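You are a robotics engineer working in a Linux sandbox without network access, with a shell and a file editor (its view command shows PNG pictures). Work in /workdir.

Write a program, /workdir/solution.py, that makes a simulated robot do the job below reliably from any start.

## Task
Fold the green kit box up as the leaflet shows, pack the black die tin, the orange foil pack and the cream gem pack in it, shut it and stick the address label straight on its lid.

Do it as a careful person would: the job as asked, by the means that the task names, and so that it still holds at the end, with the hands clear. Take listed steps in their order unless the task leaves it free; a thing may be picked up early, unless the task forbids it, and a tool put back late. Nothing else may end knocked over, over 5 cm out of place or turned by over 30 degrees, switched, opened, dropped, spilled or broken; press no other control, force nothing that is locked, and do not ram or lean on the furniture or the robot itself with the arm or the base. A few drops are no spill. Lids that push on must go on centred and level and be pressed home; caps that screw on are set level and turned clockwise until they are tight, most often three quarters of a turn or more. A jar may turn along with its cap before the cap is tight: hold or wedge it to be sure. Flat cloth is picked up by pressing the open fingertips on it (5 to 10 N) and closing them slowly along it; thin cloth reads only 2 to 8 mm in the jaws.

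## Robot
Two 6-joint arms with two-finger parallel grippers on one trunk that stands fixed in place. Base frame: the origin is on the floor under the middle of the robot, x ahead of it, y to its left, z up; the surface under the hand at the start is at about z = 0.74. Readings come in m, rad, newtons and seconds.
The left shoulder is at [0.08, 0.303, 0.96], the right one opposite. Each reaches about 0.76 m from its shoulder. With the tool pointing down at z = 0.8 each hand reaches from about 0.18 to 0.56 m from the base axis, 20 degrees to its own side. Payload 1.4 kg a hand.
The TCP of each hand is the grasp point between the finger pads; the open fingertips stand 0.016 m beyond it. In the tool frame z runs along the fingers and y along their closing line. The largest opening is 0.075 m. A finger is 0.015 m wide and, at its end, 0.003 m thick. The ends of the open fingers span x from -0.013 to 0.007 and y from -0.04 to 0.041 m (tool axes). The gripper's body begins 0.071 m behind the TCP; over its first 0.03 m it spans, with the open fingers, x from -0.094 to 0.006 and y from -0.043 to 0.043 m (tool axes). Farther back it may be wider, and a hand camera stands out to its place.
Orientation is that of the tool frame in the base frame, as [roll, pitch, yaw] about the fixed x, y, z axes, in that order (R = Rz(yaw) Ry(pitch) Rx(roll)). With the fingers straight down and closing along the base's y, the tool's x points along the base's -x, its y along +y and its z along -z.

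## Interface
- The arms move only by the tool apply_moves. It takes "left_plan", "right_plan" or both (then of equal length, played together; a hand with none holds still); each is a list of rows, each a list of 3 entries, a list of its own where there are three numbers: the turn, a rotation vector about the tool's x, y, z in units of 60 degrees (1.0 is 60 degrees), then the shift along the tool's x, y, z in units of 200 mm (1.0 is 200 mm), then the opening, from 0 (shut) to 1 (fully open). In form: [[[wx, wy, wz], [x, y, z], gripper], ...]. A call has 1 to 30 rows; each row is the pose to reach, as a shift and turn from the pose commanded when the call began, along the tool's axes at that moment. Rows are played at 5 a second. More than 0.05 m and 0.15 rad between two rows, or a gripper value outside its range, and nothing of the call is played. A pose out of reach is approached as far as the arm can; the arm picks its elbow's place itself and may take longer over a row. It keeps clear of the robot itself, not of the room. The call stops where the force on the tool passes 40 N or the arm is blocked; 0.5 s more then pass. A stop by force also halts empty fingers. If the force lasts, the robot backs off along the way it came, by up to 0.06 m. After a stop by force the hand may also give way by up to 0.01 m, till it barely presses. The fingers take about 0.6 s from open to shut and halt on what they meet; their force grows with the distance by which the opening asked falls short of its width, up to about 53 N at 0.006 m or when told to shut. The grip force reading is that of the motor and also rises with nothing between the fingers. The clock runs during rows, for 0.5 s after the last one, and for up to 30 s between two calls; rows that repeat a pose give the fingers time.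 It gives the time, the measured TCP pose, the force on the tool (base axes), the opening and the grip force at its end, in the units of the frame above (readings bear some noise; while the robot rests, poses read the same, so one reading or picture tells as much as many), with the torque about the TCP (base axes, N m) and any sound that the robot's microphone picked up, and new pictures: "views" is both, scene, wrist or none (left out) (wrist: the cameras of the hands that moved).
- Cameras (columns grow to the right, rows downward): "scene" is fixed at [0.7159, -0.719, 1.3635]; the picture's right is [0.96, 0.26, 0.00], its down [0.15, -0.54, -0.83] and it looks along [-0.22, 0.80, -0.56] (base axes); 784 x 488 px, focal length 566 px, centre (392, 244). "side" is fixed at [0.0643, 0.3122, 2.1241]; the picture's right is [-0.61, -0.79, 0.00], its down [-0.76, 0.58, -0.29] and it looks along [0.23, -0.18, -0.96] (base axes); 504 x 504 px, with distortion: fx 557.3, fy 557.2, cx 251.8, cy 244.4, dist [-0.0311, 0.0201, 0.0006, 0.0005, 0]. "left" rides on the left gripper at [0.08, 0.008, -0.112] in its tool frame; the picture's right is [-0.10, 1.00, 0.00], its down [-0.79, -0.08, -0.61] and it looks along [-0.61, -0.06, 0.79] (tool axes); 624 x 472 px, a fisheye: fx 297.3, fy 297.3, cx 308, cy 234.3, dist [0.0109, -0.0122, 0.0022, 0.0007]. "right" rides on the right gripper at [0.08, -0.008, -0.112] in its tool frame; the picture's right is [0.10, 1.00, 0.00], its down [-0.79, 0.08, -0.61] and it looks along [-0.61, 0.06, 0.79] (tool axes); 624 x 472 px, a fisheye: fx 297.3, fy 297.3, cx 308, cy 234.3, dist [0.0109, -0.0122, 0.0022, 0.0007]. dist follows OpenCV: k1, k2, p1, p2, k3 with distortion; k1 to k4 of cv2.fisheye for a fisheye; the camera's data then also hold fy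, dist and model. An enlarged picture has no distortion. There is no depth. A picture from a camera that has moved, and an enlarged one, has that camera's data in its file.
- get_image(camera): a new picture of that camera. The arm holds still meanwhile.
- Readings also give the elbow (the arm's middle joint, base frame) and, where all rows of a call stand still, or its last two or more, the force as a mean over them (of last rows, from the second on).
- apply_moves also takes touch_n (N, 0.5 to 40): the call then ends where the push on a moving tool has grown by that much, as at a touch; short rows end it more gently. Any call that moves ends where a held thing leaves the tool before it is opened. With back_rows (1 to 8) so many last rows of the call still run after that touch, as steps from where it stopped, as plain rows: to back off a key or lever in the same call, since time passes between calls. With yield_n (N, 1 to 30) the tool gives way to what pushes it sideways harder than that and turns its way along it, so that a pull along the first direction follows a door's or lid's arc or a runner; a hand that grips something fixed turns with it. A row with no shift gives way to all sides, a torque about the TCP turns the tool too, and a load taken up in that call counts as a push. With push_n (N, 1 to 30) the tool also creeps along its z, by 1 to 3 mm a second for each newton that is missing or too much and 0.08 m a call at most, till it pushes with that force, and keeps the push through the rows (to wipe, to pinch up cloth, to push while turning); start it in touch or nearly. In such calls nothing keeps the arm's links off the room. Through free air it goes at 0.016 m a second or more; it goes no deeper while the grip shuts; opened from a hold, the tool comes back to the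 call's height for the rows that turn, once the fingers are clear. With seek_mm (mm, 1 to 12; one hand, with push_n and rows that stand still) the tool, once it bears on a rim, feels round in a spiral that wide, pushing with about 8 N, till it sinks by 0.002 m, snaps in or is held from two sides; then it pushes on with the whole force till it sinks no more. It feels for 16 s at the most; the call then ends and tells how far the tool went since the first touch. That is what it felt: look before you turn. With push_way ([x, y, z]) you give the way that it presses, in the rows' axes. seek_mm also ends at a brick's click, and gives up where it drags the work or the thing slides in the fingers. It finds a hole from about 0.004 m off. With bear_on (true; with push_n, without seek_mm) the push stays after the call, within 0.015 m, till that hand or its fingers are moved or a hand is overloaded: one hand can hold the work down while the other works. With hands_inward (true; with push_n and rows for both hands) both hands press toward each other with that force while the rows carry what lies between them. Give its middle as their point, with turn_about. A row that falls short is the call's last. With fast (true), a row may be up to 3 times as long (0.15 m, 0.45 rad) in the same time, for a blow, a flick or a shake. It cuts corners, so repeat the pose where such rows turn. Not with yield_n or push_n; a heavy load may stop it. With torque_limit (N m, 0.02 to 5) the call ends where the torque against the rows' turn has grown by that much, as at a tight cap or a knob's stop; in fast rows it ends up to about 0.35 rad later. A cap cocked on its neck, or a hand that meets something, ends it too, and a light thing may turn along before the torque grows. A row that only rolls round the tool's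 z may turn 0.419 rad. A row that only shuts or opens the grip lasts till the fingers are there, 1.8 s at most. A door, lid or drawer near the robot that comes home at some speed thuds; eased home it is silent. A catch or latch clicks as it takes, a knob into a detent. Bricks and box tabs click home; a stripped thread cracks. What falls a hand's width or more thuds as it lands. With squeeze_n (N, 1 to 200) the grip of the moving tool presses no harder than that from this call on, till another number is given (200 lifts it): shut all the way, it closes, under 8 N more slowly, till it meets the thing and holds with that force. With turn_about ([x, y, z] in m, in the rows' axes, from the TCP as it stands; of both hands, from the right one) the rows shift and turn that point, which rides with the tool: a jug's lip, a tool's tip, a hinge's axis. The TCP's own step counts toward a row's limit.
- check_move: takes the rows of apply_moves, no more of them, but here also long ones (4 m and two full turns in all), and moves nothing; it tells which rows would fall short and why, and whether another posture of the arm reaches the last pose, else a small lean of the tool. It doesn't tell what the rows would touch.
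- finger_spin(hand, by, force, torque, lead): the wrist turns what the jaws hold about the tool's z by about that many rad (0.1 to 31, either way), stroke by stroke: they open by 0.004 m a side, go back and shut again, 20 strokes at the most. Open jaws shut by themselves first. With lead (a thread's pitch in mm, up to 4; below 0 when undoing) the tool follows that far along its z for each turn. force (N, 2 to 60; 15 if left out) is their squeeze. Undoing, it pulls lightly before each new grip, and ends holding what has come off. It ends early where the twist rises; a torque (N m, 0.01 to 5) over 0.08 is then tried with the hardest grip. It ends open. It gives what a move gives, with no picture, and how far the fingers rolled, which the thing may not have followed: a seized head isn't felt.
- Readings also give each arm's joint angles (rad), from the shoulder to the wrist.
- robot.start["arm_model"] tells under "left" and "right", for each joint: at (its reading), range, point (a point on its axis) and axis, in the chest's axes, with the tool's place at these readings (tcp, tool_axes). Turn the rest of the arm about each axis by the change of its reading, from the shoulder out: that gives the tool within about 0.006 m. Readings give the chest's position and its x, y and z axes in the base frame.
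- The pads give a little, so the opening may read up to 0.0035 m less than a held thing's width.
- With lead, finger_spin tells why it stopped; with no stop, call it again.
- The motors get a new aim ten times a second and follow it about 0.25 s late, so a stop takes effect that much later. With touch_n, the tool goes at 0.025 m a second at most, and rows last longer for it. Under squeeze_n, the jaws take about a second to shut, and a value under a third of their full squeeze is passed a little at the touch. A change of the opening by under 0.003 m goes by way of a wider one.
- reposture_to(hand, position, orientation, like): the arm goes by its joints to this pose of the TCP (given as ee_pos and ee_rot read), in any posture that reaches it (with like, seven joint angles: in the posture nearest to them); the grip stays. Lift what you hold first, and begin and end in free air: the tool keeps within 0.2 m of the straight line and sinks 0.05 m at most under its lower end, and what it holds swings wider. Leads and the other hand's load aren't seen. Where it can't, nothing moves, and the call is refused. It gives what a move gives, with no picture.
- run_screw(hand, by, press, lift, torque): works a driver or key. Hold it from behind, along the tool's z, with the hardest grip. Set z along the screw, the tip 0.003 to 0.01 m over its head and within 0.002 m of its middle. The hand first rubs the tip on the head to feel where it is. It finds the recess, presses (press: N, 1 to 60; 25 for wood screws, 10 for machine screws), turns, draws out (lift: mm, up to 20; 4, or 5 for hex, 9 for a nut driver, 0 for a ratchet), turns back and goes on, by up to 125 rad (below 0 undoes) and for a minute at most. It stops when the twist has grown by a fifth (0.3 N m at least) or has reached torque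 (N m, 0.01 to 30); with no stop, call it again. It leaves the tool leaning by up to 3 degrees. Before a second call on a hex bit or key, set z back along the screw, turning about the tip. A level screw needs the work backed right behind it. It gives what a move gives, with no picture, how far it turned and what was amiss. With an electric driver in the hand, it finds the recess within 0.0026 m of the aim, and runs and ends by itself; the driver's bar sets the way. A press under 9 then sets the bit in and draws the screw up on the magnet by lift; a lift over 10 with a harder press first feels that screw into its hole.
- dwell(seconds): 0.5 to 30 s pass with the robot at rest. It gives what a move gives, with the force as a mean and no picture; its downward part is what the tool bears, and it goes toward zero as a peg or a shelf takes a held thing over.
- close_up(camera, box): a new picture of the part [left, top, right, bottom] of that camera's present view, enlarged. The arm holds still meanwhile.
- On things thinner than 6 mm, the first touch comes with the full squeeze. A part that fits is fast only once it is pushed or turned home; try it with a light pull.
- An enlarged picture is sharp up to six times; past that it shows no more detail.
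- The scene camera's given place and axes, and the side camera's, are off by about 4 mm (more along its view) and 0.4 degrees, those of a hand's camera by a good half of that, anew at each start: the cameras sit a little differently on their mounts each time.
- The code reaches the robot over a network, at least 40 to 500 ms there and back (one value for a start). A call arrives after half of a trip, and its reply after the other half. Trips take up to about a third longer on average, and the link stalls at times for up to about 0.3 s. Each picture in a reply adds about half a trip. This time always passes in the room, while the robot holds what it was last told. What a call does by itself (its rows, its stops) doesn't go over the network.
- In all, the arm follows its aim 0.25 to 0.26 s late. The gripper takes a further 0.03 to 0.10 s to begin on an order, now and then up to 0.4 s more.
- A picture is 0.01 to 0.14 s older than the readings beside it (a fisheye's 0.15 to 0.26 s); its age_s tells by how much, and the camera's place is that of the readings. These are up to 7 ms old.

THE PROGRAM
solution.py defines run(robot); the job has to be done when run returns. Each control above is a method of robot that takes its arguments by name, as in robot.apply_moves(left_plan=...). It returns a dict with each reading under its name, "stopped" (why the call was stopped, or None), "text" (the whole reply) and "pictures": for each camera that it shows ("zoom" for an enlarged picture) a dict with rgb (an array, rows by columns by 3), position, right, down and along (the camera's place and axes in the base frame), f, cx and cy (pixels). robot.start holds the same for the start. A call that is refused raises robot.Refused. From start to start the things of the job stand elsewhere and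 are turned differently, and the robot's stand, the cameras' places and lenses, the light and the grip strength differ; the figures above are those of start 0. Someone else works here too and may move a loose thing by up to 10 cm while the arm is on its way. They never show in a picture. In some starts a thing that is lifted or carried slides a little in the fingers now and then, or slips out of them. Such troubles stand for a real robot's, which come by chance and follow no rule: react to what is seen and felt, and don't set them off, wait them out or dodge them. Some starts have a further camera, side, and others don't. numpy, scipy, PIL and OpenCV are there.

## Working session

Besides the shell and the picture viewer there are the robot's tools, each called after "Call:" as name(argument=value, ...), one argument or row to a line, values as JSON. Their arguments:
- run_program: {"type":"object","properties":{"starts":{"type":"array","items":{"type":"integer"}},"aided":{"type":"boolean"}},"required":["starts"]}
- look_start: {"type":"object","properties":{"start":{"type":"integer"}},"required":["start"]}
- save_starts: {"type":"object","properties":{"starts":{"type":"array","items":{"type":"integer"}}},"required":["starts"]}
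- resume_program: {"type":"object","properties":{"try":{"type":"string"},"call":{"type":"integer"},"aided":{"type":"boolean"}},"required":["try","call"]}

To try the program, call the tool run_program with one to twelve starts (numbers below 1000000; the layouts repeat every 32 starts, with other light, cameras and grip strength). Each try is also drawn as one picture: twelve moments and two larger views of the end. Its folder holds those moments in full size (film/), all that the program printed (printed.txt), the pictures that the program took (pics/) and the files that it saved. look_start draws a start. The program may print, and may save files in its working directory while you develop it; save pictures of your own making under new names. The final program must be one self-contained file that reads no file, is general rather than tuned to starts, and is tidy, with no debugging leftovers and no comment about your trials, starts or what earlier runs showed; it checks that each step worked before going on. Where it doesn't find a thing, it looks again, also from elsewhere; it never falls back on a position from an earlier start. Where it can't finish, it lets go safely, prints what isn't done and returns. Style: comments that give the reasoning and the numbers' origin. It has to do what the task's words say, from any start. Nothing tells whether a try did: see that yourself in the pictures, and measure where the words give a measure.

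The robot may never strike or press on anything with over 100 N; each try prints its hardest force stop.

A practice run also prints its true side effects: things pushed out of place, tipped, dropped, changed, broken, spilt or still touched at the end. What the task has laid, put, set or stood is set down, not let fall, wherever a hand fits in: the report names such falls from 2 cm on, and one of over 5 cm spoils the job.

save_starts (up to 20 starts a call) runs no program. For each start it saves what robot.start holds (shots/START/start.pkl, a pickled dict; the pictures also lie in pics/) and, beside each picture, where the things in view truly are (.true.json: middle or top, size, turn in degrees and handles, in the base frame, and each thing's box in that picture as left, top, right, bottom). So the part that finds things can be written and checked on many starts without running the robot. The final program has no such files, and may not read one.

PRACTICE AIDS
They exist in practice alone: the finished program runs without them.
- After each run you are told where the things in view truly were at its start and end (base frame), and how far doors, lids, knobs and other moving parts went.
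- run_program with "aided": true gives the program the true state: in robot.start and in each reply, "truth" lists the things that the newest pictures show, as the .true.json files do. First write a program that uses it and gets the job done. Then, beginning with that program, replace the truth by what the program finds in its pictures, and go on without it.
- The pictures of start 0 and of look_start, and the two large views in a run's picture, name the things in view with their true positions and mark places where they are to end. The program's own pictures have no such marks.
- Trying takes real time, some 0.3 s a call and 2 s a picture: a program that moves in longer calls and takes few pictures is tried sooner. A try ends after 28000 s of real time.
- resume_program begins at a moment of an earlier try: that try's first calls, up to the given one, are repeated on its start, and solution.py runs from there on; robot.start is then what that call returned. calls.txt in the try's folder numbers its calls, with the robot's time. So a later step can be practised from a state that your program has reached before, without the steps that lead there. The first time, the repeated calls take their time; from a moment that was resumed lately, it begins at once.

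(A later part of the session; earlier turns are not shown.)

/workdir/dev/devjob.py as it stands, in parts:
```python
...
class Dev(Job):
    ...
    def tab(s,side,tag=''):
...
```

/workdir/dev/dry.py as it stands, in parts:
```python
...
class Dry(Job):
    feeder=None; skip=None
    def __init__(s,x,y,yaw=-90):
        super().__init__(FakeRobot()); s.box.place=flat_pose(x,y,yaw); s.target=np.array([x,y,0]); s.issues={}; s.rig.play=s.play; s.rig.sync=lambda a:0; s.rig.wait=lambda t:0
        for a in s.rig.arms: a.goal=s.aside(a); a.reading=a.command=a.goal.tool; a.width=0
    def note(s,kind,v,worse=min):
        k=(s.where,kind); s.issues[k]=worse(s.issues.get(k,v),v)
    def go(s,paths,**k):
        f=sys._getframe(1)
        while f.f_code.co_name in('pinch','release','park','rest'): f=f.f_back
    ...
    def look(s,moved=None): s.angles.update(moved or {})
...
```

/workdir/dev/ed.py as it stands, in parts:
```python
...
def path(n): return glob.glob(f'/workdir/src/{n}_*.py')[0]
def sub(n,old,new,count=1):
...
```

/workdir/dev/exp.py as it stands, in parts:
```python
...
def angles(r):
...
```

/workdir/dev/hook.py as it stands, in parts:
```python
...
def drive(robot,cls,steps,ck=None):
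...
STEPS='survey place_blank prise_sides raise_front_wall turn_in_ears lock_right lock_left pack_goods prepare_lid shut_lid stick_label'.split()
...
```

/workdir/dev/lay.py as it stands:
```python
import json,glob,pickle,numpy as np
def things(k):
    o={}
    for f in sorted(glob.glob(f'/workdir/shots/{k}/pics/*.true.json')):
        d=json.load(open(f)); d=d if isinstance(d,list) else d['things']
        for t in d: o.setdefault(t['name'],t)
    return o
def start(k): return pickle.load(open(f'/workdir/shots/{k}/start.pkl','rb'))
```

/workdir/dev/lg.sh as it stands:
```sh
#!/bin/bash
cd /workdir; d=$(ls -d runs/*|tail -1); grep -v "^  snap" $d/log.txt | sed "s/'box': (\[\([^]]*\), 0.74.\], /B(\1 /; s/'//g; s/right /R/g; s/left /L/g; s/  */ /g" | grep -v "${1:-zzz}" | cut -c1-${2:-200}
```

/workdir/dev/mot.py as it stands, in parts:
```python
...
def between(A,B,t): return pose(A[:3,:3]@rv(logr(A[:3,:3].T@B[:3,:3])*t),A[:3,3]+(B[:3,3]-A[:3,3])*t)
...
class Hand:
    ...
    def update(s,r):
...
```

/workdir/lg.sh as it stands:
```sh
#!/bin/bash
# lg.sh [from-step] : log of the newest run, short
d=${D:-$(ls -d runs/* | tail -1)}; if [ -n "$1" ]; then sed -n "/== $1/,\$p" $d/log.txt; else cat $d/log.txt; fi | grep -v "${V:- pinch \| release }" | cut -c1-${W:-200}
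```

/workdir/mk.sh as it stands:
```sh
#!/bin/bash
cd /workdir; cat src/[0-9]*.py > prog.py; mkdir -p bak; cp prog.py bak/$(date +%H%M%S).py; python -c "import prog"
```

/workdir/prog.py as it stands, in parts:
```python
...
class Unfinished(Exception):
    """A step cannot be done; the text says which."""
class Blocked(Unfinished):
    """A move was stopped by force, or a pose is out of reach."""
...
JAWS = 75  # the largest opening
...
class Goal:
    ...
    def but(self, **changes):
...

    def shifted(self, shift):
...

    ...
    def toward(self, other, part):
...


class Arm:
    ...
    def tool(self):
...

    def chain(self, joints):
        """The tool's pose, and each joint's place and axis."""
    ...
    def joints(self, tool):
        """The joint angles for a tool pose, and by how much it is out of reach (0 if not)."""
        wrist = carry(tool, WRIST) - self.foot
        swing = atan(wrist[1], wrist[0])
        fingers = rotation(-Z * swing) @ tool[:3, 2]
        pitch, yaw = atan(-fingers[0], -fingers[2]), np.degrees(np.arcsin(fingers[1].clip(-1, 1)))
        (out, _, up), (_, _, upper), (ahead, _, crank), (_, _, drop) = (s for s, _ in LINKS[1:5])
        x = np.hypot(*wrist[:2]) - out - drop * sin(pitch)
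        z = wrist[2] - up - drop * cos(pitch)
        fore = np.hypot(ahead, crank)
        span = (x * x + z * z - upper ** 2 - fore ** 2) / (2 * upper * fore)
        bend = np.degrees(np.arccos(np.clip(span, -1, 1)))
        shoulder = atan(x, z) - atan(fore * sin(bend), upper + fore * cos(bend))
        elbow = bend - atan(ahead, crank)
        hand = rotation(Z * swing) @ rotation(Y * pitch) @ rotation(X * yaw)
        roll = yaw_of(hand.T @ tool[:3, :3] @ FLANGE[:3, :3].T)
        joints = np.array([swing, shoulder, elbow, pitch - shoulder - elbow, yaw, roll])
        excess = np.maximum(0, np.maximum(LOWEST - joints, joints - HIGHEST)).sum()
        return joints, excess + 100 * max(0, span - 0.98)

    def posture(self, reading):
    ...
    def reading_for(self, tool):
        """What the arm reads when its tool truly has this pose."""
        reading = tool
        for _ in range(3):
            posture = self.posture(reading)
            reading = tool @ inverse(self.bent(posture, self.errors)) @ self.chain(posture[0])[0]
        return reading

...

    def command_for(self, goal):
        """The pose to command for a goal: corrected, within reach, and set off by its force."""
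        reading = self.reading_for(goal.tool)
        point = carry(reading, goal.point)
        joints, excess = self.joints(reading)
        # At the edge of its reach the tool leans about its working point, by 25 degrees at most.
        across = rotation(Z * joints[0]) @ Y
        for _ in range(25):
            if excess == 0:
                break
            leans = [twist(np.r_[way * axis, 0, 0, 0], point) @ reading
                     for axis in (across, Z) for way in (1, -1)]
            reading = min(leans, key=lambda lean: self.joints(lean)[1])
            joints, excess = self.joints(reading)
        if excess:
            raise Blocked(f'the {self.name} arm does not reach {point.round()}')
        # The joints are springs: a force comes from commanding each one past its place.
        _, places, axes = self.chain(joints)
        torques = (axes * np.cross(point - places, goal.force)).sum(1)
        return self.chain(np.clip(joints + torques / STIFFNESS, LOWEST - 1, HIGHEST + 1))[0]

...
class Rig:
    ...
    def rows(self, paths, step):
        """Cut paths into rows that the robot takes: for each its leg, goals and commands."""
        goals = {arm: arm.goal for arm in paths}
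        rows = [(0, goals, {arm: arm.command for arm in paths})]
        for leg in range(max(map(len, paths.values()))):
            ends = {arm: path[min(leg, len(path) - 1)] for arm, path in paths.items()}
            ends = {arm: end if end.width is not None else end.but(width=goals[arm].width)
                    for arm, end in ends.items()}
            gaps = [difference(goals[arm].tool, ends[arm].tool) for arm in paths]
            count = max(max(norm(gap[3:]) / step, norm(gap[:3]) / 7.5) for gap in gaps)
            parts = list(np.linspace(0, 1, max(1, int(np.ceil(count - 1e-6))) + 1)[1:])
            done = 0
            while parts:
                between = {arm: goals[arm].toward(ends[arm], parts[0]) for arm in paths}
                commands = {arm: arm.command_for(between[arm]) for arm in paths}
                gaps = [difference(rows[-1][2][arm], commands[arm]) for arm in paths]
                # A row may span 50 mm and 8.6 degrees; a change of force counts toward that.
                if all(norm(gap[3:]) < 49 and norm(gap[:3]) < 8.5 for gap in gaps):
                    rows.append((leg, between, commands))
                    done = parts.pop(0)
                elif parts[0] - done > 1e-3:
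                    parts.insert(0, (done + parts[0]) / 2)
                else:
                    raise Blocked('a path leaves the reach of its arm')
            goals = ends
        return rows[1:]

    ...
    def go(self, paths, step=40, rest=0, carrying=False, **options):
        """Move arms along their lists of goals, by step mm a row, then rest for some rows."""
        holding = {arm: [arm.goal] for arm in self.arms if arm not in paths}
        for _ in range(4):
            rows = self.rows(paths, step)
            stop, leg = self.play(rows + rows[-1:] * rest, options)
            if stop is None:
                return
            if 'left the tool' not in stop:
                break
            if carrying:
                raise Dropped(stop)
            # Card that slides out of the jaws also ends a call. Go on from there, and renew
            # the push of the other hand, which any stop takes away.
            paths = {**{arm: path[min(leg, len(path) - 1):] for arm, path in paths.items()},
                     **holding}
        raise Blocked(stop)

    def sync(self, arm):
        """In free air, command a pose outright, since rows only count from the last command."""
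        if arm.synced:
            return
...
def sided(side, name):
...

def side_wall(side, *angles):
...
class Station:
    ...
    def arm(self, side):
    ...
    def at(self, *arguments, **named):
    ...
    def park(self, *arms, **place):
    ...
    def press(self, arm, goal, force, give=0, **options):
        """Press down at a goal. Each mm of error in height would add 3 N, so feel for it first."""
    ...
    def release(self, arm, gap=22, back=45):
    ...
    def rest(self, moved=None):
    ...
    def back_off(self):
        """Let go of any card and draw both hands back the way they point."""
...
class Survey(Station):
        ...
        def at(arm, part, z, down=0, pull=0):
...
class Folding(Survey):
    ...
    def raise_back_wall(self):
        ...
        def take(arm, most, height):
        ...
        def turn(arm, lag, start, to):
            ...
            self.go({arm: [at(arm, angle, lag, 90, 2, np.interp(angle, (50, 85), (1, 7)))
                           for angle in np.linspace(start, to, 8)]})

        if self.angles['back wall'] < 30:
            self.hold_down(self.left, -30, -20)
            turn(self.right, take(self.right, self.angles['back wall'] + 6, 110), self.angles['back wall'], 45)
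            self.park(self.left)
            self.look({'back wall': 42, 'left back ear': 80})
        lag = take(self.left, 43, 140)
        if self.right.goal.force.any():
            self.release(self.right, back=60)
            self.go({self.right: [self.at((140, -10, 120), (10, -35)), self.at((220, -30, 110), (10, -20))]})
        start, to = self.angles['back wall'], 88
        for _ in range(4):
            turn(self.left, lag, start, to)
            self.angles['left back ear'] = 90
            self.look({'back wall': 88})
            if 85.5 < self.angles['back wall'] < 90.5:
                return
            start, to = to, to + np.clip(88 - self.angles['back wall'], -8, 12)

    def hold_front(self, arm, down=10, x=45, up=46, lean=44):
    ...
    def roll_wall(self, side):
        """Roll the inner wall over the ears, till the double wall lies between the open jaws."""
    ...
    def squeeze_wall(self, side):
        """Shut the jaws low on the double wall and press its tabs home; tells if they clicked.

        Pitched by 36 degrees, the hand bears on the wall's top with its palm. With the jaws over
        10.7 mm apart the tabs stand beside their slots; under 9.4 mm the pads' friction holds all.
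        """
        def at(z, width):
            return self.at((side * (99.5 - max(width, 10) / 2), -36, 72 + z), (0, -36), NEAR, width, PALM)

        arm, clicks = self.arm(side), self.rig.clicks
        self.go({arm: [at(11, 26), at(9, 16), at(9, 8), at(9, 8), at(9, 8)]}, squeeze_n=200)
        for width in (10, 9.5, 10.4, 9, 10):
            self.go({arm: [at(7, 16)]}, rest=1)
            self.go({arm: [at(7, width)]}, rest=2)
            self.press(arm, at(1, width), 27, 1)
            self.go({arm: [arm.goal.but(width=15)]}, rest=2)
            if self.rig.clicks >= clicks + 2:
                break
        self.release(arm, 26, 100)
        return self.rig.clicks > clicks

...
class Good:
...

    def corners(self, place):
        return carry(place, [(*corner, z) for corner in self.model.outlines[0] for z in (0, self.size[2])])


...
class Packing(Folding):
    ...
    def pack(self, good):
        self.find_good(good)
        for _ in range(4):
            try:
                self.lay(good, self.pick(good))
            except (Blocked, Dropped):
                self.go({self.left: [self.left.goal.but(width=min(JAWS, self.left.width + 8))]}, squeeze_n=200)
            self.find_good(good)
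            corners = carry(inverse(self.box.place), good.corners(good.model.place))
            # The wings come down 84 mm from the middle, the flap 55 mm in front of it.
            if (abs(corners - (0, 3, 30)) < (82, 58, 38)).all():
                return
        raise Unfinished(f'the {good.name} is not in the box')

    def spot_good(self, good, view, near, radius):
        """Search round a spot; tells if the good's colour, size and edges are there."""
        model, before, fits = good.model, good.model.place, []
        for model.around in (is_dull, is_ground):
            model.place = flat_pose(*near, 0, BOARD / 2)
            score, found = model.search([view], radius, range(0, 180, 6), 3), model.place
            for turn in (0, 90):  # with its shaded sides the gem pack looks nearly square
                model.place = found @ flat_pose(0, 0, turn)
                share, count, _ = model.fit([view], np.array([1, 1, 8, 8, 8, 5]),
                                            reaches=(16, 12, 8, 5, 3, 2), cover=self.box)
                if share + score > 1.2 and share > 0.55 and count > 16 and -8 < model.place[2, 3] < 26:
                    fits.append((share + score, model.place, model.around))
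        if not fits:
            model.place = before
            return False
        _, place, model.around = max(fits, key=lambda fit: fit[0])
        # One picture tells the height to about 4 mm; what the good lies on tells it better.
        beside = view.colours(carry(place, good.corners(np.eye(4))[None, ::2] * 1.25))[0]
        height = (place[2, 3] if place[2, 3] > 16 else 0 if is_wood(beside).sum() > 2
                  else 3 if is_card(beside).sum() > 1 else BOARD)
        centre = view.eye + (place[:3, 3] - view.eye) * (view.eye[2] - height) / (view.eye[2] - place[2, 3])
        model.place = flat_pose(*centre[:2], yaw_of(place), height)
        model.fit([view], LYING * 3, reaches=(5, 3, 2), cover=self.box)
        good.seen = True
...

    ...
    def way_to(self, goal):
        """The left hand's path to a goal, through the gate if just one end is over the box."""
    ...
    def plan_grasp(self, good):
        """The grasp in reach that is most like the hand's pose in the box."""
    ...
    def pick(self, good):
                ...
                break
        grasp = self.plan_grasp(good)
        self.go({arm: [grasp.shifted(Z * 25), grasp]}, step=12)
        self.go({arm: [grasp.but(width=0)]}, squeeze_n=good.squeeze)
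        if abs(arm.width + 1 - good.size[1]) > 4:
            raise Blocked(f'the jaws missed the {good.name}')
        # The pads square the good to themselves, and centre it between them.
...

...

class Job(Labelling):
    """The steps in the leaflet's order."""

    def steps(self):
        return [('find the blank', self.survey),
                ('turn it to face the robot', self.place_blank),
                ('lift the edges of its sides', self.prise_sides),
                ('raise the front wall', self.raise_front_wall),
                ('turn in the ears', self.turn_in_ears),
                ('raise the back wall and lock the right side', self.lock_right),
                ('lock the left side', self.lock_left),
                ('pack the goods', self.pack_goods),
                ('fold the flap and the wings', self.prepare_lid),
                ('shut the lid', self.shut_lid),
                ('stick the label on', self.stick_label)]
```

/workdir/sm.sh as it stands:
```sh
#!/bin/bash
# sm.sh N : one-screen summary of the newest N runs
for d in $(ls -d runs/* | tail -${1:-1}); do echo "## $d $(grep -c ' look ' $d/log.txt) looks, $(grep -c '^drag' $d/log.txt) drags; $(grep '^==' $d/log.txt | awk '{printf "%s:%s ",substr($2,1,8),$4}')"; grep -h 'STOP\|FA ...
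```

```bash
cd /workdir; cat > /tmp/e.py <<'EOF'
import sys; sys.path.insert(0,'dev')
from ed import *
sub(2,"""        return joints, excess + 100 * max(0, span - 0.98)
""","""        # Near full stretch the tool ends centimetres off its command, and with the fourth joint
        # near its stop that begins sooner.
        return joints, excess + 100 * max(0, span - 0.92) + max(0, min(joints[3] + 11, -elbow - 36))
""")
sub(2,"""    def command_for(self, goal):""",'''    def between(self, start, end, part):
        """A goal on the way. The last joint cannot turn right round, so wide turns go by the joints."""
        goal = start.toward(end, part)
        first, last = self.joints(start.tool)[0], self.joints(end.tool)[0]
        if abs(first[5] - last[5]) > 120 and part < 1:
            goal.tool[:3, :3] = self.chain(first + (last - first) * part)[0][:3, :3]
        return goal

    def command_for(self, goal):''')
sub(2,"between = {arm: goals[arm].toward(ends[arm], parts[0]) for arm in paths}","between = {arm: arm.between(goals[arm], ends[arm], parts[0]) for arm in paths}")
sub(5,"""        lag = take(self.left, 43, 140)
        if self.right.goal.force.any():
            self.release(self.right, back=60)
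            self.go({self.right: [self.at((140, -10, 120), (10, -35)), self.at((220, -30, 110), (10, -20))]})
        start, to = self.angles['back wall'], 88
        for _ in range(4):
            turn(self.left, lag, start, to)
            self.angles['left back ear'] = 90
            self.look({'back wall': 88})
            if 85.5 < self.angles['back wall'] < 90.5:
                return
            start, to = to, to + np.clip(88 - self.angles['back wall'], -8, 12)
""","""        for _ in range(4):
            lag = take(self.left, 43, 140)
            if self.right.goal.force.any():
                self.release(self.right, back=60)
                self.go({self.right: [self.at((140, -10, 120), (10, -35)), self.at((220, -30, 110), (10, -20))]})
            start, to = self.angles['back wall'], 88
            while abs(to - 88) < 8:
                turn(self.left, lag, start, to)
                self.angles['left back ear'] = 90
                self.look({'back wall': 88})
                if 85.5 < self.angles['back wall'] < 90.5:
                    return
                start, to = to, to + 88 - self.angles['back wall']
            # Let go, the wall keeps about half of its angle, and a new hold turns it further.
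            self.release(self.left, back=60)
            self.rest({'back wall': 0.55 * self.angles['back wall']})
        raise Unfinished('the back wall does not come upright')
""")
EOF
python /tmp/e.py && ./mk.sh && time python dev/dry.py prise_sides,raise_front_wall,turn_in_ears,lock_right,lock_left 385,0 390,120 375,110 365,120 375,-110 410,15 400,-80
```

```text
Traceback (most recent call last):
  File "/workdir/dev/dry.py", line 91, in <module>
    for st in steps: getattr(j,st)()
                     ~~~~~~~~~~~~~^^
  File "/workdir/prog.py", line 1456, in lock_right
    gap = self.feeder_gap(carry(self.box.place, [(245, y, 0) for y in (-20, 20, 60)])).min()
          ~~~~~~~~~~~~~~~^^^^^^^^^^^^^^^^^^^^^^^^^^^^^^^^^^^^^^^^^^^^^^^^^^^^^^^^^^^^^
  File "/workdir/prog.py", line 1104, in feeder_gap
    return norm(np.maximum(0, abs(carry(inverse(self.feeder), points)[..., :2] - (0, 38)) - FEEDER[:2] / 2))
                                        ~~~~~~~^^^^^^^^^^^^^
  File "/workdir/prog.py", line 84, in inverse
    return pose(frame[:3, :3].T, -frame[:3, :3].T @ frame[:3, 3])
                ~~~~~^^^^^^^^
TypeError: 'NoneType' object is not subscriptable

real	0m2.830s
user	0m2.905s
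sys	0m0.084s
```

```bash
cd /workdir; cat > /tmp/e.py <<'EOF'
import sys; sys.path.insert(0,'dev')
from ed import *
sub(5,"""            while abs(to - 88) < 8:
                turn(self.left, lag, start, to)""","""            for _ in range(3):
                turn(self.left, lag, start, to)""")
sub(5,"""                start, to = to, to + 88 - self.angles['back wall']
""","""                start, to = to, to + 88 - self.angles['back wall']
                if abs(to - 88) > 10:
                    break
""")
EOF
python /tmp/e.py && ./mk.sh; sed -i 's/feeder=None; skip=None/feeder=flat_pose(450,-900,-90,75); skip=None/' dev/dry.py;  time python dev/dry.py prise_sides,raise_front_wall,turn_in_ears,lock_right,lock_left 385,0 390,120 375,110 365,120 375,-110 410,15 400,-80
```

```text
385,0 => take:4 lean r 4; squeeze_wall:18 shelf r 163,shelf l 163; lock_wall:13 shelf r 163,shelf l 163
390,120 => prise:19 lean r 8; prise:20 lean r 9
375,110 => prise:19 lean r 4; prise:20 lean r 5; turn_front_ear:15 shelf l 155,shelf r 155; turn_front_ear:16 shelf l 163,shelf r 163; squeeze_wall:18 shelf r 153,shelf l 153; lock_wall:13 shelf r 153,shelf l 153; lock_right:6 shelf l 163
365,120 => prise:19 lean r 5; prise:20 lean r 5; turn_front_ear:15 shelf l 145,shelf r 145; turn_front_ear:16 shelf l 153,shelf r 153; squeeze_wall:18 shelf r 143,shelf l 143; lock_wall:13 shelf r 143,shelf l 143; lock_right:6 shelf l 153
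375,-110 => prise:19 lean l 4; prise:20 lean l 5; turn_front_ear:15 shelf l 155,shelf r 155; turn_front_ear:16 shelf l 163,shelf r 163; take:4 lean l 3; squeeze_wall:18 shelf r 153,shelf l 153; lock_wall:13 shelf r 153,shelf l 153; lock_right:6 shelf l 157
410,15 => take:4 lean l 4
400,-80 => prise:19 lean l 3; prise:20 lean l 3; take:4 lean r 4,lean l 4
real	0m26.484s
user	0m26.591s
sys	0m0.084s
```

```bash
cd /workdir; cat > /tmp/e.py <<'EOF'
import sys; sys.path.insert(0,'dev')
from ed import *
sub(6,"""    def corners(self, place):""",'''    def is_in(self, arm):
        return abs(arm.width + 1 - self.size[1]) < 4  # the pads give about a mm

    def corners(self, place):''')
sub(6,"""        if abs(arm.width + 1 - good.size[1]) > 4:
            raise Blocked(f'the jaws missed""","""        if not good.is_in(arm):
            raise Blocked(f'the jaws missed""")
sub(6,"""        if abs(arm.width + 1 - good.size[1]) > 4:
            raise Dropped""","""        if not good.is_in(arm):
            raise Dropped""")
sub(6,"""        grasp = self.plan_grasp(good)
        self.go({arm: [grasp.shifted(Z * 25)""","""        grasp = good.grasp = self.plan_grasp(good)
        self.go({arm: [grasp.shifted(Z * 25)""")
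sub(6,"""                self.go({self.left: [self.left.goal.but(width=min(JAWS, self.left.width + 8))]}, squeeze_n=200)
""","""                self.put_back(good)
""")
sub(6,"""    def spot_good(self, good, view""",'''    def put_back(self, good):
        """After a mishap, open the jaws; if they still hold the good, first take it back."""
        arm = self.left
        if good.is_in(arm) and arm.goal.width == 0:
            grasp = good.grasp.but(width=0)
            self.go({arm: self.way_to(grasp.shifted(Z * 15))})
            self.go({arm: [grasp]}, step=5)
        self.go({arm: [arm.goal.but(width=min(JAWS, arm.width + 8))]}, squeeze_n=200)

    def spot_good(self, good, view''')
open(path(9),'w').write('''

class Job(Labelling):
    """The whole job, in the leaflet's order."""

    def work(self):
        steps = [('find the blank', self.survey),
                 ('turn it to face the robot', self.place_blank),
                 ('lift the edges of its sides', self.prise_sides),
                 ('raise the front wall', self.raise_front_wall),
                 ('turn in the ears', self.turn_in_ears),
                 ('raise the back wall and lock the right side', self.lock_right),
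                 ('lock the left side', self.lock_left),
                 ('pack the goods', self.pack_goods),
                 ('fold the flap and the wings', self.prepare_lid),
                 ('shut the lid', self.shut_lid),
                 ('stick the label on', self.stick_label)]
        for done, (_, step) in enumerate(steps):
            try:
                step()
            except (Unfinished, self.rig.robot.Refused) as reason:
                print(f'Stopped: {reason}.')
                print('Not done:', '; '.join(what for what, _ in steps[done:]))
                self.give_up()
                return
        print('The box is folded, packed, shut and labelled.')

    def give_up(self):
        try:
            self.back_off()
        except (Unfinished, self.rig.robot.Refused) as reason:
            print(f'The hands could not be drawn clear: {reason}.')


def run(robot):
    Job(robot).work()
''')
EOF
python /tmp/e.py && ./mk.sh && cat > solution.py <<'EOF'
import sys; sys.path[:0]=['/workdir','/workdir/dev']
from devjob import *
class D(Dev):
    def exp(s):
        s.roll_wall(1); print('clicked',s.squeeze_wall(1),s.rig.clicks); s.tab(1)
        s.park(s.right); s.angles.update({sided(1, name): 90 for name in ('front ear', 'back ear')}, **side_wall(1, 90, 85, 95))
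        s.release(s.left, back=60); s.rest({'front wall': 88, 'back wall': 85})
def run(robot): drive(robot,D,['exp','lock_left'],'/workdir/ck/082_start3_226.pkl')
EOF
echo ok
```

```text
ok
```

Call:
resume_program(
  try="082_start3",
  call=226,
  aided=true,
)

```text
start 3: the program ran to its end; ended at 419 s after 53 calls; force stops 0; side effects: none; picture: runs/087_start3/film.png
truly, at the start (base frame, m): green kit box middle [0.371, -0.043, 0.741], turned -143.0 degrees; black die tin middle [0.471, 0.326, 0.757], turned -73.0 degrees; green kit box inside top [0.373, -0.047, 0.743], turned -143.0 degrees; orange foil pack middle [0.378, 0.305, 0.758], turned -77.0 degrees; cream gem pack middle [0.29, 0.285, 0.757], turned -81.0 degrees; address label middle [0.404, -0.398, 0.815], turned -91.0 degrees; kit goods board middle [0.378, 0.305, 0.744], turned -77.0 degrees; green kit box right front ear middle [0.216, -0.04, 0.741], turned to -0.0 degrees (shut 90.0, open 0.0); green kit box right outer wall middle [0.264, -0.123, 0.741], turned to 0.0 degrees (shut 90.0, open 0.0); green kit box right wall top middle [0.234, -0.145, 0.741], turned to 0.0 degrees (shut 90.0, open 0.0); green kit box left front ear middle [0.413, 0.106, 0.741], turned to -0.0 degrees (shut 90.0, open 0.0); green kit box front wall middle [0.314, 0.033, 0.741], turned to 0.0 degrees (shut 90.0, open 0.0); green kit box right inner wall middle [0.204, -0.167, 0.741], turned to 0.0 degrees (shut 90.0, open 0.0); green kit box right back ear middle [0.329, -0.193, 0.741], turned to 0.0 degrees (shut 90.0, open 0.0); green kit box back wall middle [0.428, -0.121, 0.741], turned to -0.0 degrees (shut 90.0, open 0.0); green kit box left outer wall middle [0.478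, 0.036, 0.741], turned to 0.0 degrees (shut 90.0, open 0.0)
truly, at the end (base frame, m): green kit box middle [0.387, -0.024, 0.741], turned -91.0 degrees; black die tin middle [0.471, 0.326, 0.757], turned -74.0 degrees; green kit box inside top [0.391, -0.024, 0.743], turned -91.0 degrees; orange foil pack middle [0.378, 0.305, 0.758], turned -77.0 degrees; cream gem pack middle [0.29, 0.286, 0.757], turned -81.0 degrees; address label middle [0.404, -0.398, 0.815], turned -91.0 degrees; green kit box left wall top middle [0.39, 0.071, 0.811], turned to 84.1 degrees (shut 90.0, open 0.0); green kit box right wall top middle [0.385, -0.119, 0.811], turned to 80.3 degrees (shut 90.0, open 0.0); green kit box left lid wing middle [0.465, 0.087, 0.87], turned to 0.2 degrees (shut 90.0, open 0.0); green kit box right lid wing middle [0.46, -0.139, 0.87], turned to 0.1 degrees (shut 90.0, open 0.0); green kit box left outer wall middle [0.39, 0.074, 0.776], turned to 89.6 degrees (shut 90.0, open 0.0); green kit box right outer wall middle [0.385, -0.123, 0.776], turned to 89.7 degrees (shut 90.0, open 0.0); green kit box left inner wall middle [0.389, 0.067, 0.777], turned to 95.2 degrees (shut 90.0, open 0.0); green kit box right inner wall middle [0.385, -0.115, 0.778], turned to 99.1 degrees (shut 90.0, open 0.0); green kit box left back ear middle [0.427, 0.07, 0.777], turned to 89.7 degrees (shut 90.0, open 0.0); green kit box right back ear middle [0.423, -0.12, 0.777], turned to 89.5 degrees (shut 90.0, open 0.0)
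truly, parts that move: green kit box right front ear turns from 90 (shut) to 0 (open) degrees: -0 at the start, -0 to 90 on the way, 89.6 at the end; green kit box right outer wall turns from 90 (shut) to 0 (open) degrees: 0 at the start, 0 to 90.4 on the way, 89.7 at the end; green kit box right wall top turns from 90 (shut) to 0 (open) degrees: 0 at the start, 0 to 80.4 on the way, 80.3 at the end; green kit box left front ear turns from 90 (shut) to 0 (open) degrees: -0 at the start, -0 to 90 on the way, 89.6 at the end; green kit box front wall turns from 90 (shut) to 0 (open) degrees: 0 at the start, 0 to 91.1 on the way, 90.5 at the end; green kit box right inner wall turns from 90 (shut) to 0 (open) degrees: 0 at the start, 0 to 139.4 on the way, 99.1 at the end; green kit box right back ear turns from 90 (shut) to 0 (open) degrees: 0 at the start, 0 to 89.9 on the way, 89.5 at the end; green kit box back wall turns from 90 (shut) to 0 (open) degrees: -0 at the start, -0 to 89.5 on the way, 83.8 at the end
```

```bash
cd /workdir; W=150 ./lg.sh
```

```text
  . 227 roll_wall R (67,12,32) e(4.9,-1.3,0.7) r1 F(1,-2,4) w33.1
  . 228 squeeze_wall R (94,-36,81) e(1.1,1.1,3.6) r2 F(0,-3,10) w8.6
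  . 229 squeeze_wall R (91,-36,79) e(0.6,1,2.3) r1 F(2,-3,3) w15.8
  ! 230 ['stopped in row 3 (right hand): the held thing left the tool; the commanded pose is now the measured one']
  . 231 squeeze_wall R (94,-36,79) e(1.3,1.5,1.1) r1 F(-0,-1,3) w9.4
  . 232 press R (94,-36,73) e(2.1,0.5,0.7) r1 F(-0,-2,18) w9.0
  . 233 press R (94,-36,73) e(2.3,-0.6,-0.9) r1 F(1,-2,24) w9.4
  ! 234 ['heard: click, click']
  . 234 squeeze_wall R (94,-36,73) e(1.4,-1.2,-2.1) r0 F(-2,-1,22) w15.1
clicked True 2
   tab  89.7 80.4 98.9 x 90.9 z 0.8 w 25.9 F (-3.0,1.0,-2.0) clicks 2
 look 245 0.65 851 (368,-14,-93) err (1.3,-4.2,-16) front 91/86 back 83/? Rfrontear 86/90 Rwalltop 85/80 Rinner 95/99 Lbackear 87/?
== exp call 245 t 377
  . 248 hold_front R (45,-61,48) e(2.3,-1,-0.7) r0 F(-3,3,6) w2.5
 look 252 0.73 815 (364,-14,-93) err (1.1,-3.4,-17) front 89/91 Rfrontear 85/90 Rwalltop 84/80 Rinner 94/99 Lfrontear 85/86
  . 253 lift_wall L (-248,-16,25) e(0.3,0.1,0.4) r0 F(-0,-1,3) w0.0
  . 254 lift_wall L (-239,-16,17) e(-1.2,1.7,1.8) r1 F(-9,3,8) w0.0
  . 255 lift_wall L (-85,-16,117) e(2.1,-1,2.1) r1 F(-2,-3,1) w0.0
 look 259 0.66 723 (364,-17,-93) err (0.7,-3.0,-17) Lfrontear 85/89 Louter 79/83 Lwalltop 16/8 Linner 29/30
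  . 260 roll_wall L (-67,12,32) e(-2.5,-1.9,0.3) r0 F(1,-1,4) w33.5
  . 261 squeeze_wall L (-94,-36,81) e(-0.1,1.7,2) r1 F(1,-2,6) w8.6
  . 262 squeeze_wall L (-91,-36,79) e(0.9,0.5,1.7) r1 F(-3,-3,3) w15.8
  . 263 squeeze_wall L (-94,-36,79) e(0.8,1.1,0.7) r1 F(-1,-0,3) w9.4
  . 264 press L (-94,-36,73) e(0,1,1.1) r1 F(-2,-7,19) w9.4
  ! 265 ['heard: click, click']
  . 265 press L (-94,-36,73) e(-1.3,-2.8,-3) r1 F(1,-0,25) w10.1
  . 266 squeeze_wall L (-94,-36,73) e(0.1,-2.8,-2.8) r0 F(2,-1,23) w14.8
 look 272 0.71 800 (364,-16,-93) err (1.5,-3.1,-17) Lfrontear 87/90
  . 273 slide_box R (51,-46,47) e(0.3,-2.2,0.4) r0 F(0,-3,1) w2.5
 look 279 0.68 883 (372,-19,-90) err (0.7,-5.1,-15) Lfrontear 84/?
== lock_left call 279 t 419
```

```bash
cd /workdir; cat > /tmp/e.py <<'EOF'
import sys; sys.path.insert(0,'dev')
from ed import *
sub(5,"""            if self.rig.clicks >= clicks + 2:
                break
""","""            if self.rig.clicks >= clicks + 2:
                self.press(arm, at(0, 15), 27, 1)  # the tabs click a mm or two before they are home
                break
""")
EOF
grep -c "tabs click a mm" src/5_fold.py || python /tmp/e.py; ./mk.sh && cat > solution.py <<'EOF'
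import sys; sys.path[:0]=['/workdir','/workdir/dev']
from devjob import *
def run(robot): drive(robot,Dev,STEPS)
EOF
cp solution.py dev/full.py; grep -n "def work\|def put_back\|def between\|tabs click a mm" prog.py
```

```text
0
271:    def between(self, start, end, part):
1106:    def workplace(self):
1434:                self.press(arm, at(0, 15), 27, 1)  # the tabs click a mm or two before they are home
1537:    def put_back(self, good):
1927:    def work(self):
```

Call:
run_program(
  starts=[1,4,6,7],
  aided=true,
)

```text
start 1: the program ran to its end; ended at 445 s after 280 calls; force stops 0; side effects: none; picture: runs/088_start1/film.png
truly, at the start (base frame, m): green kit box middle [0.524, 0.028, 0.741], turned 134.0 degrees; black die tin middle [0.514, 0.44, 0.757], turned -100.0 degrees; green kit box inside top [0.521, 0.025, 0.743], turned 134.0 degrees; orange foil pack middle [0.422, 0.463, 0.758], turned -104.0 degrees; cream gem pack middle [0.335, 0.485, 0.757], turned -108.0 degrees; address label middle [0.41, -0.299, 0.815], turned -96.0 degrees; label feeder middle [0.448, -0.304, 0.777], turned -96.0 degrees; green kit box tuck flap middle [0.321, -0.166, 0.741], turned to -0.0 degrees (shut 90.0, open 0.0); kit goods board middle [0.422, 0.463, 0.744], turned -104.0 degrees; green kit box left lid wing middle [0.464, -0.185, 0.741], turned to 0.0 degrees (shut 90.0, open 0.0); green kit box lid middle [0.386, -0.104, 0.741], turned to 0.0 degrees (shut 90.0, open 0.0); green kit box left back ear middle [0.54, -0.126, 0.741], turned to 0.0 degrees (shut 90.0, open 0.0); green kit box right lid wing middle [0.308, -0.022, 0.741], turned to 0.0 degrees (shut 90.0, open 0.0); green kit box back wall middle [0.454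, -0.038, 0.741], turned to -0.0 degrees (shut 90.0, open 0.0); green kit box right inner wall middle [0.38, 0.178, 0.741], turned to 0.0 degrees (shut 90.0, open 0.0)
truly, at the end (base frame, m): green kit box middle [0.392, 0.1, 0.742], turned -97.0 degrees; black die tin middle [0.514, 0.44, 0.757], turned -100.0 degrees; green kit box inside top [0.396, 0.1, 0.743], turned -97.0 degrees; orange foil pack middle [0.422, 0.463, 0.758], turned -104.0 degrees; cream gem pack middle [0.335, 0.485, 0.757], turned -108.0 degrees; address label middle [0.41, -0.299, 0.815], turned -96.0 degrees; green kit box left inner wall middle [0.419, 0.306, 0.75], turned to 14.6 degrees (shut 90.0, open 0.0); green kit box right inner wall middle [0.365, -0.105, 0.75], turned to 15.9 degrees (shut 90.0, open 0.0); green kit box right front ear middle [0.308, -0.012, 0.774], turned to -9.6 degrees (shut 90.0, open 0.0); green kit box left wall top middle [0.414, 0.27, 0.742], turned to -0.8 degrees (shut 90.0, open 0.0); green kit box right wall top middle [0.37, -0.069, 0.742], turned to -0.7 degrees (shut 90.0, open 0.0); green kit box left front ear middle [0.368, 0.198, 0.777], turned to 92.3 degrees (shut 90.0, open 0.0); green kit box left outer wall middle [0.409, 0.232, 0.742], turned to 0.1 degrees (shut 90.0, open 0.0); green kit box right outer wall middle [0.375, -0.032, 0.742], turned to 0.1 degrees (shut 90.0, open 0.0); green kit box left back ear middle [0.502, 0.209, 0.747], turned to 10.5 degrees (shut 90.0, open 0.0); green kit box right back ear middle [0.47, -0.033, 0.745], turned to 7.8 degrees (shut 90.0, open 0.0)
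truly, parts that move: green kit box tuck flap turns from 90 (shut) to 0 (open) degrees: -0 at the start, -0 to -0 on the way, 0 at the end; green kit box left lid wing turns from 90 (shut) to 0 (open) degrees: 0 at the start, 0 to 0.5 on the way, 0.4 at the end; green kit box lid turns from 90 (shut) to 0 (open) degrees: 0 at the start, 0 to 0.1 on the way, -0 at the end; green kit box left back ear turns from 90 (shut) to 0 (open) degrees: 0 at the start, 0 to 35.7 on the way, 10.5 at the end; green kit box right lid wing turns from 90 (shut) to 0 (open) degrees: 0 at the start, 0 to 0.8 on the way, 0.7 at the end; green kit box back wall turns from 90 (shut) to 0 (open) degrees: -0 at the start, -0.2 to 0.1 on the way, 0 at the end; green kit box right inner wall turns from 90 (shut) to 0 (open) degrees: 0 at the start, 0 to 43 on the way, 15.9 at the end; green kit box right wall top turns from 90 (shut) to 0 (open) degrees: 0 at the start, -1.2 to 1.7 on the way, -0.7 at the end

start 4: the program ran to its end; ended at 800 s after 503 calls; force stops 0; side effects: none; picture: runs/088_start4/film.png
truly, at the start (base frame, m): green kit box middle [0.495, -0.141, 0.741], turned 95.0 degrees; black die tin middle [0.392, 0.43, 0.757], turned 28.0 degrees; green kit box inside top [0.491, -0.141, 0.743], turned 95.0 degrees; orange foil pack middle [0.432, 0.344, 0.758], turned 25.0 degrees; cream gem pack middle [0.469, 0.262, 0.757], turned 21.0 degrees; address label middle [0.384, -0.495, 0.815], turned -75.0 degrees; green kit box lid middle [0.305, -0.156, 0.741], turned to 0.0 degrees (shut 90.0, open 0.0); green kit box tuck flap middle [0.215, -0.164, 0.741], turned to -0.0 degrees (shut 90.0, open 0.0); kit goods board middle [0.432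, 0.344, 0.744], turned 25.0 degrees; green kit box back wall middle [0.399, -0.149, 0.741], turned to -0.0 degrees (shut 90.0, open 0.0); green kit box right lid wing middle [0.296, -0.044, 0.741], turned to 0.0 degrees (shut 90.0, open 0.0); green kit box left lid wing middle [0.314, -0.269, 0.741], turned to 0.0 degrees (shut 90.0, open 0.0); green kit box right inner wall middle [0.478, 0.066, 0.741], turned to 0.0 degrees (shut 90.0, open 0.0); green kit box right back ear middle [0.391, -0.027, 0.741], turned to 0.0 degrees (shut 90.0, open 0.0); green kit box left back ear middle [0.41, -0.271, 0.741], turned to 0.0 degrees (shut 90.0, open 0.0); green kit box right wall top middle [0.481, 0.029, 0.741], turned to 0.0 degrees (shut 90.0, open 0.0)
truly, at the end (base frame, m): green kit box middle [0.412, -0.05, 0.741], turned -86.0 degrees; black die tin middle [0.389, -0.069, 0.751], turned -86.0 degrees; green kit box inside top [0.416, -0.05, 0.743], turned -86.0 degrees; orange foil pack middle [0.447, -0.065, 0.752], turned -87.0 degrees; cream gem pack middle [0.393, 0.003, 0.751], turned -176.0 degrees; address label middle [0.384, -0.495, 0.815], turned -75.0 degrees; green kit box right lid wing middle [0.414, -0.137, 0.823], turned to 90.3 degrees (shut 90.0, open 0.0); green kit box right wall top middle [0.418, -0.145, 0.811], turned to 88.9 degrees (shut 90.0, open 0.0); green kit box left lid wing middle [0.403, 0.037, 0.823], turned to 88.4 degrees (shut 90.0, open 0.0); green kit box left wall top middle [0.406, 0.045, 0.811], turned to 88.6 degrees (shut 90.0, open 0.0); green kit box right front ear middle [0.384, -0.147, 0.774], turned to 89.6 degrees (shut 90.0, open 0.0); green kit box right outer wall middle [0.418, -0.149, 0.776], turned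 to 89.6 degrees (shut 90.0, open 0.0); green kit box right inner wall middle [0.418, -0.141, 0.777], turned to 90.5 degrees (shut 90.0, open 0.0); green kit box left outer wall middle [0.406, 0.048, 0.776], turned to 89.6 degrees (shut 90.0, open 0.0); green kit box left front ear middle [0.372, 0.043, 0.774], turned to 89.6 degrees (shut 90.0, open 0.0); green kit box right back ear middle [0.452, -0.143, 0.775], turned to 89.5 degrees (shut 90.0, open 0.0)
truly, parts that move: green kit box lid turns from 90 (shut) to 0 (open) degrees: 0 at the start, -4 to 88.7 on the way, 56.1 at the end; green kit box tuck flap turns from 90 (shut) to 0 (open) degrees: -0 at the start, -0 to 109.1 on the way, 41.6 at the end; green kit box back wall turns from 90 (shut) to 0 (open) degrees: -0 at the start, -0.2 to 90 on the way, 90 at the end; green kit box right lid wing turns from 90 (shut) to 0 (open) degrees: 0 at the start, 0 to 158.6 on the way, 90.3 at the end; green kit box left lid wing turns from 90 (shut) to 0 (open) degrees: 0 at the start, 0 to 149.3 on the way, 88.4 at the end; green kit box right inner wall turns from 90 (shut) to 0 (open) degrees: 0 at the start, 0 to 137.5 on the way, 90.5 at the end; green kit box right back ear turns from 90 (shut) to 0 (open) degrees: 0 at the start, 0 to 152 on the way, 89.5 at the end; green kit box left back ear turns from 90 (shut) to 0 (open) degrees: 0 at the start, 0 to 151.2 on the way, 89.5 at the end

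start 6: the program ran to its end; ended at 618 s after 377 calls; force stops 0; side effects: none; picture: runs/088_start6/film.png
truly, at the start (base frame, m): green kit box middle [0.487, -0.039, 0.741], turned 73.0 degrees; black die tin middle [0.462, 0.328, 0.757], turned -108.0 degrees; green kit box inside top [0.483, -0.038, 0.743], turned 73.0 degrees; orange foil pack middle [0.374, 0.364, 0.758], turned -112.0 degrees; cream gem pack middle [0.291, 0.398, 0.757], turned -116.0 degrees; address label middle [0.337, -0.424, 0.815], turned -112.0 degrees; label feeder middle [0.372, -0.438, 0.777], turned -112.0 degrees; green kit box right lid wing middle [0.338, 0.126, 0.741], turned to 0.0 degrees (shut 90.0, open 0.0); green kit box tuck flap middle [0.218, 0.045, 0.741], turned to -0.0 degrees (shut 90.0, open 0.0); green kit box lid middle [0.305, 0.018, 0.741], turned to 0.0 degrees (shut 90.0, open 0.0); green kit box right back ear middle [0.433, 0.106, 0.741], turned to 0.0 degrees (shut 90.0, open 0.0); kit goods board middle [0.374, 0.364, 0.744], turned -112.0 degrees; green kit box back wall middle [0.395, -0.01, 0.741], turned to -0.0 degrees (shut 90.0, open 0.0); green kit box left inner wall middle [0.425, -0.238, 0.741], turned to 0.0 degrees (shut 90.0, open 0.0); green kit box right outer wall middle [0.526, 0.088, 0.741], turned to 0.0 degrees (shut 90.0, open 0.0); green kit box right wall top middle [0.537, 0.124, 0.741], turned to 0.0 degrees (shut 90.0, open 0.0)
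truly, at the end (base frame, m): green kit box middle [0.388, -0.007, 0.741], turned -90.0 degrees; black die tin middle [0.372, -0.032, 0.751], turned 91.0 degrees; green kit box inside top [0.392, -0.007, 0.743], turned -90.0 degrees; orange foil pack middle [0.377, 0.368, 0.758], turned -110.0 degrees; cream gem pack middle [0.293, 0.399, 0.757], turned -113.0 degrees; address label middle [0.337, -0.424, 0.815], turned -112.0 degrees; green kit box right wall top middle [0.388, -0.102, 0.811], turned to 89.4 degrees (shut 90.0, open 0.0); green kit box right lid wing middle [0.464, -0.119, 0.87], turned to 0.4 degrees (shut 90.0, open 0.0); green kit box right front ear middle [0.355, -0.102, 0.775], turned to 89.5 degrees (shut 90.0, open 0.0); green kit box right outer wall middle [0.389, -0.105, 0.776], turned to 89.6 degrees (shut 90.0, open 0.0); label feeder middle [0.372, -0.438, 0.777], turned -112.0 degrees; green kit box right inner wall middle [0.388, -0.098, 0.777], turned to 90.0 degrees (shut 90.0, open 0.0); green kit box right back ear middle [0.426, -0.102, 0.777], turned to 89.5 degrees (shut 90.0, open 0.0); kit goods board middle [0.377, 0.368, 0.744], turned -110.0 degrees; green kit box front wall middle [0.326, -0.007, 0.776], turned to 89.8 degrees (shut 90.0, open 0.0); green kit box lid middle [0.464, -0.006, 0.87], turned to -1.6 degrees (shut 90.0, open 0.0)
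truly, parts that move: green kit box right lid wing turns from 90 (shut) to 0 (open) degrees: 0 at the start, 0 to 0.6 on the way, 0.4 at the end; green kit box tuck flap turns from 90 (shut) to 0 (open) degrees: -0 at the start, -0 to -0 on the way, -0 at the end; green kit box lid turns from 90 (shut) to 0 (open) degrees: 0 at the start, -1.6 to 0.1 on the way, -1.6 at the end; green kit box right back ear turns from 90 (shut) to 0 (open) degrees: 0 at the start, 0 to 151.4 on the way, 89.5 at the end; green kit box back wall turns from 90 (shut) to 0 (open) degrees: -0 at the start, -0.1 to 87.2 on the way, 84.3 at the end; green kit box left inner wall turns from 90 (shut) to 0 (open) degrees: 0 at the start, -0.1 to 137.4 on the way, 90.4 at the end; green kit box right outer wall turns from 90 (shut) to 0 (open) degrees: 0 at the start, -0.1 to 90.4 on the way, 89.6 at the end; green kit box right wall top turns from 90 (shut) to 0 (open) degrees: 0 at the start, -0.8 to 89.6 on the way, 89.4 at the end

start 7: the program ran to its end; ended at 190 s after 143 calls; force stops 0; side effects: none; picture: runs/088_start7/film.png
truly, at the start (base frame, m): green kit box middle [0.427, 0.077, 0.741], turned -115.0 degrees; black die tin middle [0.474, 0.564, 0.757], turned 8.0 degrees; green kit box inside top [0.431, 0.076, 0.743], turned -115.0 degrees; orange foil pack middle [0.482, 0.47, 0.758], turned 5.0 degrees; cream gem pack middle [0.489, 0.38, 0.757], turned 1.0 degrees; address label middle [0.383, -0.275, 0.815], turned -114.0 degrees; green kit box right front ear middle [0.289, 0.007, 0.741], turned to -0.0 degrees (shut 90.0, open 0.0); green kit box right outer wall middle [0.371, -0.043, 0.741], turned to 0.0 degrees (shut 90.0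, open 0.0); green kit box right wall top middle [0.354, -0.077, 0.741], turned to 0.0 degrees (shut 90.0, open 0.0); green kit box front wall middle [0.341, 0.118, 0.741], turned to 0.0 degrees (shut 90.0, open 0.0); green kit box right inner wall middle [0.338, -0.111, 0.741], turned to 0.0 degrees (shut 90.0, open 0.0); green kit box right back ear middle [0.461, -0.074, 0.741], turned to 0.0 degrees (shut 90.0, open 0.0); green kit box back wall middle [0.514, 0.036, 0.741], turned to -0.0 degrees (shut 90.0, open 0.0); green kit box left front ear middle [0.394, 0.229, 0.741], turned to -0.0 degrees (shut 90.0, open 0.0); green kit box left outer wall middle [0.484, 0.198, 0.741], turned to 0.0 degrees (shut 90.0, open 0.0); kit goods board middle [0.482, 0.47, 0.744], turned 5.0 degrees
truly, at the end (base frame, m): green kit box middle [0.427, 0.077, 0.741], turned -115.0 degrees; black die tin middle [0.474, 0.564, 0.757], turned 8.0 degrees; green kit box inside top [0.431, 0.076, 0.743], turned -115.0 degrees; orange foil pack middle [0.482, 0.47, 0.758], turned 5.0 degrees; cream gem pack middle [0.489, 0.38, 0.757], turned 1.0 degrees; address label middle [0.383, -0.275, 0.815], turned -114.0 degrees; label feeder middle [0.418, -0.291, 0.777], turned -114.0 degrees; green kit box left front ear middle [0.394, 0.229, 0.741], turned to -0.0 degrees (shut 90.0, open 0.0); green kit box left outer wall middle [0.484, 0.198, 0.741], turned to 0.0 degrees (shut 90.0, open 0.0); green kit box left wall top middle [0.5, 0.232, 0.741], turned to 0.0 degrees (shut 90.0, open 0.0); green kit box front wall middle [0.341, 0.118, 0.741], turned to 0.0 degrees (shut 90.0, open 0.0); green kit box right inner wall middle [0.338, -0.111, 0.741], turned to 0.0 degrees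 (shut 90.0, open 0.0); green kit box left inner wall middle [0.516, 0.265, 0.741], turned to 0.0 degrees (shut 90.0, open 0.0); green kit box right wall top middle [0.354, -0.077, 0.741], turned to 0.0 degrees (shut 90.0, open 0.0); green kit box right back ear middle [0.461, -0.074, 0.741], turned to 0.0 degrees (shut 90.0, open 0.0); green kit box right outer wall middle [0.371, -0.043, 0.741], turned to 0.0 degrees (shut 90.0, open 0.0)
truly, parts that move: green kit box right front ear turns from 90 (shut) to 0 (open) degrees: -0 at the start, -0 to -0 on the way, -0 at the end; green kit box right outer wall turns from 90 (shut) to 0 (open) degrees: 0 at the start, 0 to 0 on the way, 0 at the end; green kit box right wall top turns from 90 (shut) to 0 (open) degrees: 0 at the start, 0 to 0 on the way, 0 at the end; green kit box front wall turns from 90 (shut) to 0 (open) degrees: 0 at the start, 0 to 0 on the way, 0 at the end; green kit box right inner wall turns from 90 (shut) to 0 (open) degrees: 0 at the start, 0 to 0 on the way, 0 at the end; green kit box right back ear turns from 90 (shut) to 0 (open) degrees: 0 at the start, 0 to 0 on the way, 0 at the end; green kit box back wall turns from 90 (shut) to 0 (open) degrees: -0 at the start, -0 to -0 on the way, -0 at the end; green kit box left front ear turns from 90 (shut) to 0 (open) degrees: -0 at the start, -0 to -0 on the way, -0 at the end
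```

```bash
cd /workdir; ./sm.sh 4
```

```text
## runs/088_start1 25 looks, 9 drags; survey:49 place_bl:112 prise_si:172 raise_fr:225 failed:280 
cal True 6.3 s (0.9,3.6,-9.1)
target [390. 120.   0.] edge 244 label (422,-292) -98
FAILED Unfinished('the left front ear does not stand') ['turn_in_ears:1287', 'fold_till:1245', 'until:964']
## runs/088_start4 39 looks, 7 drags; survey:49 place_bl:98 prise_si:138 raise_fr:181 turn_in_:227 lock_rig:278 lock_lef:319 pack_goo:398 prepare_:452 failed:503 
cal True 7.5 s (-1.2,-2.6,4.9)
target [385. -60.   0.] edge 188 label (374,-496) -78
FAILED Unfinished('the lid is not shut') ['shut_lid:1682', 'until:964']
## runs/088_start6 31 looks, 9 drags; survey:49 place_bl:112 prise_si:152 raise_fr:197 turn_in_:254 lock_rig:301 lock_lef:342 failed:377 
cal True 7.9 s (-0.2,-1.7,-2.2)
target [390. -10.   0.] edge 196 label (338,-428) -114
  STOP find_good 1586 Blocked('stopped in row 9 (left hand): the arm was blocked (forearm on something outside); the commanded pose is now the measured one')
FAILED Blocked('stopped in row 9 (left hand): the arm was blocked (forearm on something outside); the commanded pose is now the measured one') ['pack_goods:1520', 'pack:1524', 'find_good:1586', 'go:24', 'go:854', 'go:410']
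## runs/088_start7 0 looks, 0 drags; failed:143 
cal False 4.6 s (1.0,-0.5,-1.3)
cal False 5.1 s (1.0,-0.5,-1.3)
cal False 4.3 s (1.0,-0.5,-1.3)
FAILED Unfinished('the blank was not seen well enough to measure the arms') ['survey:1000']
```

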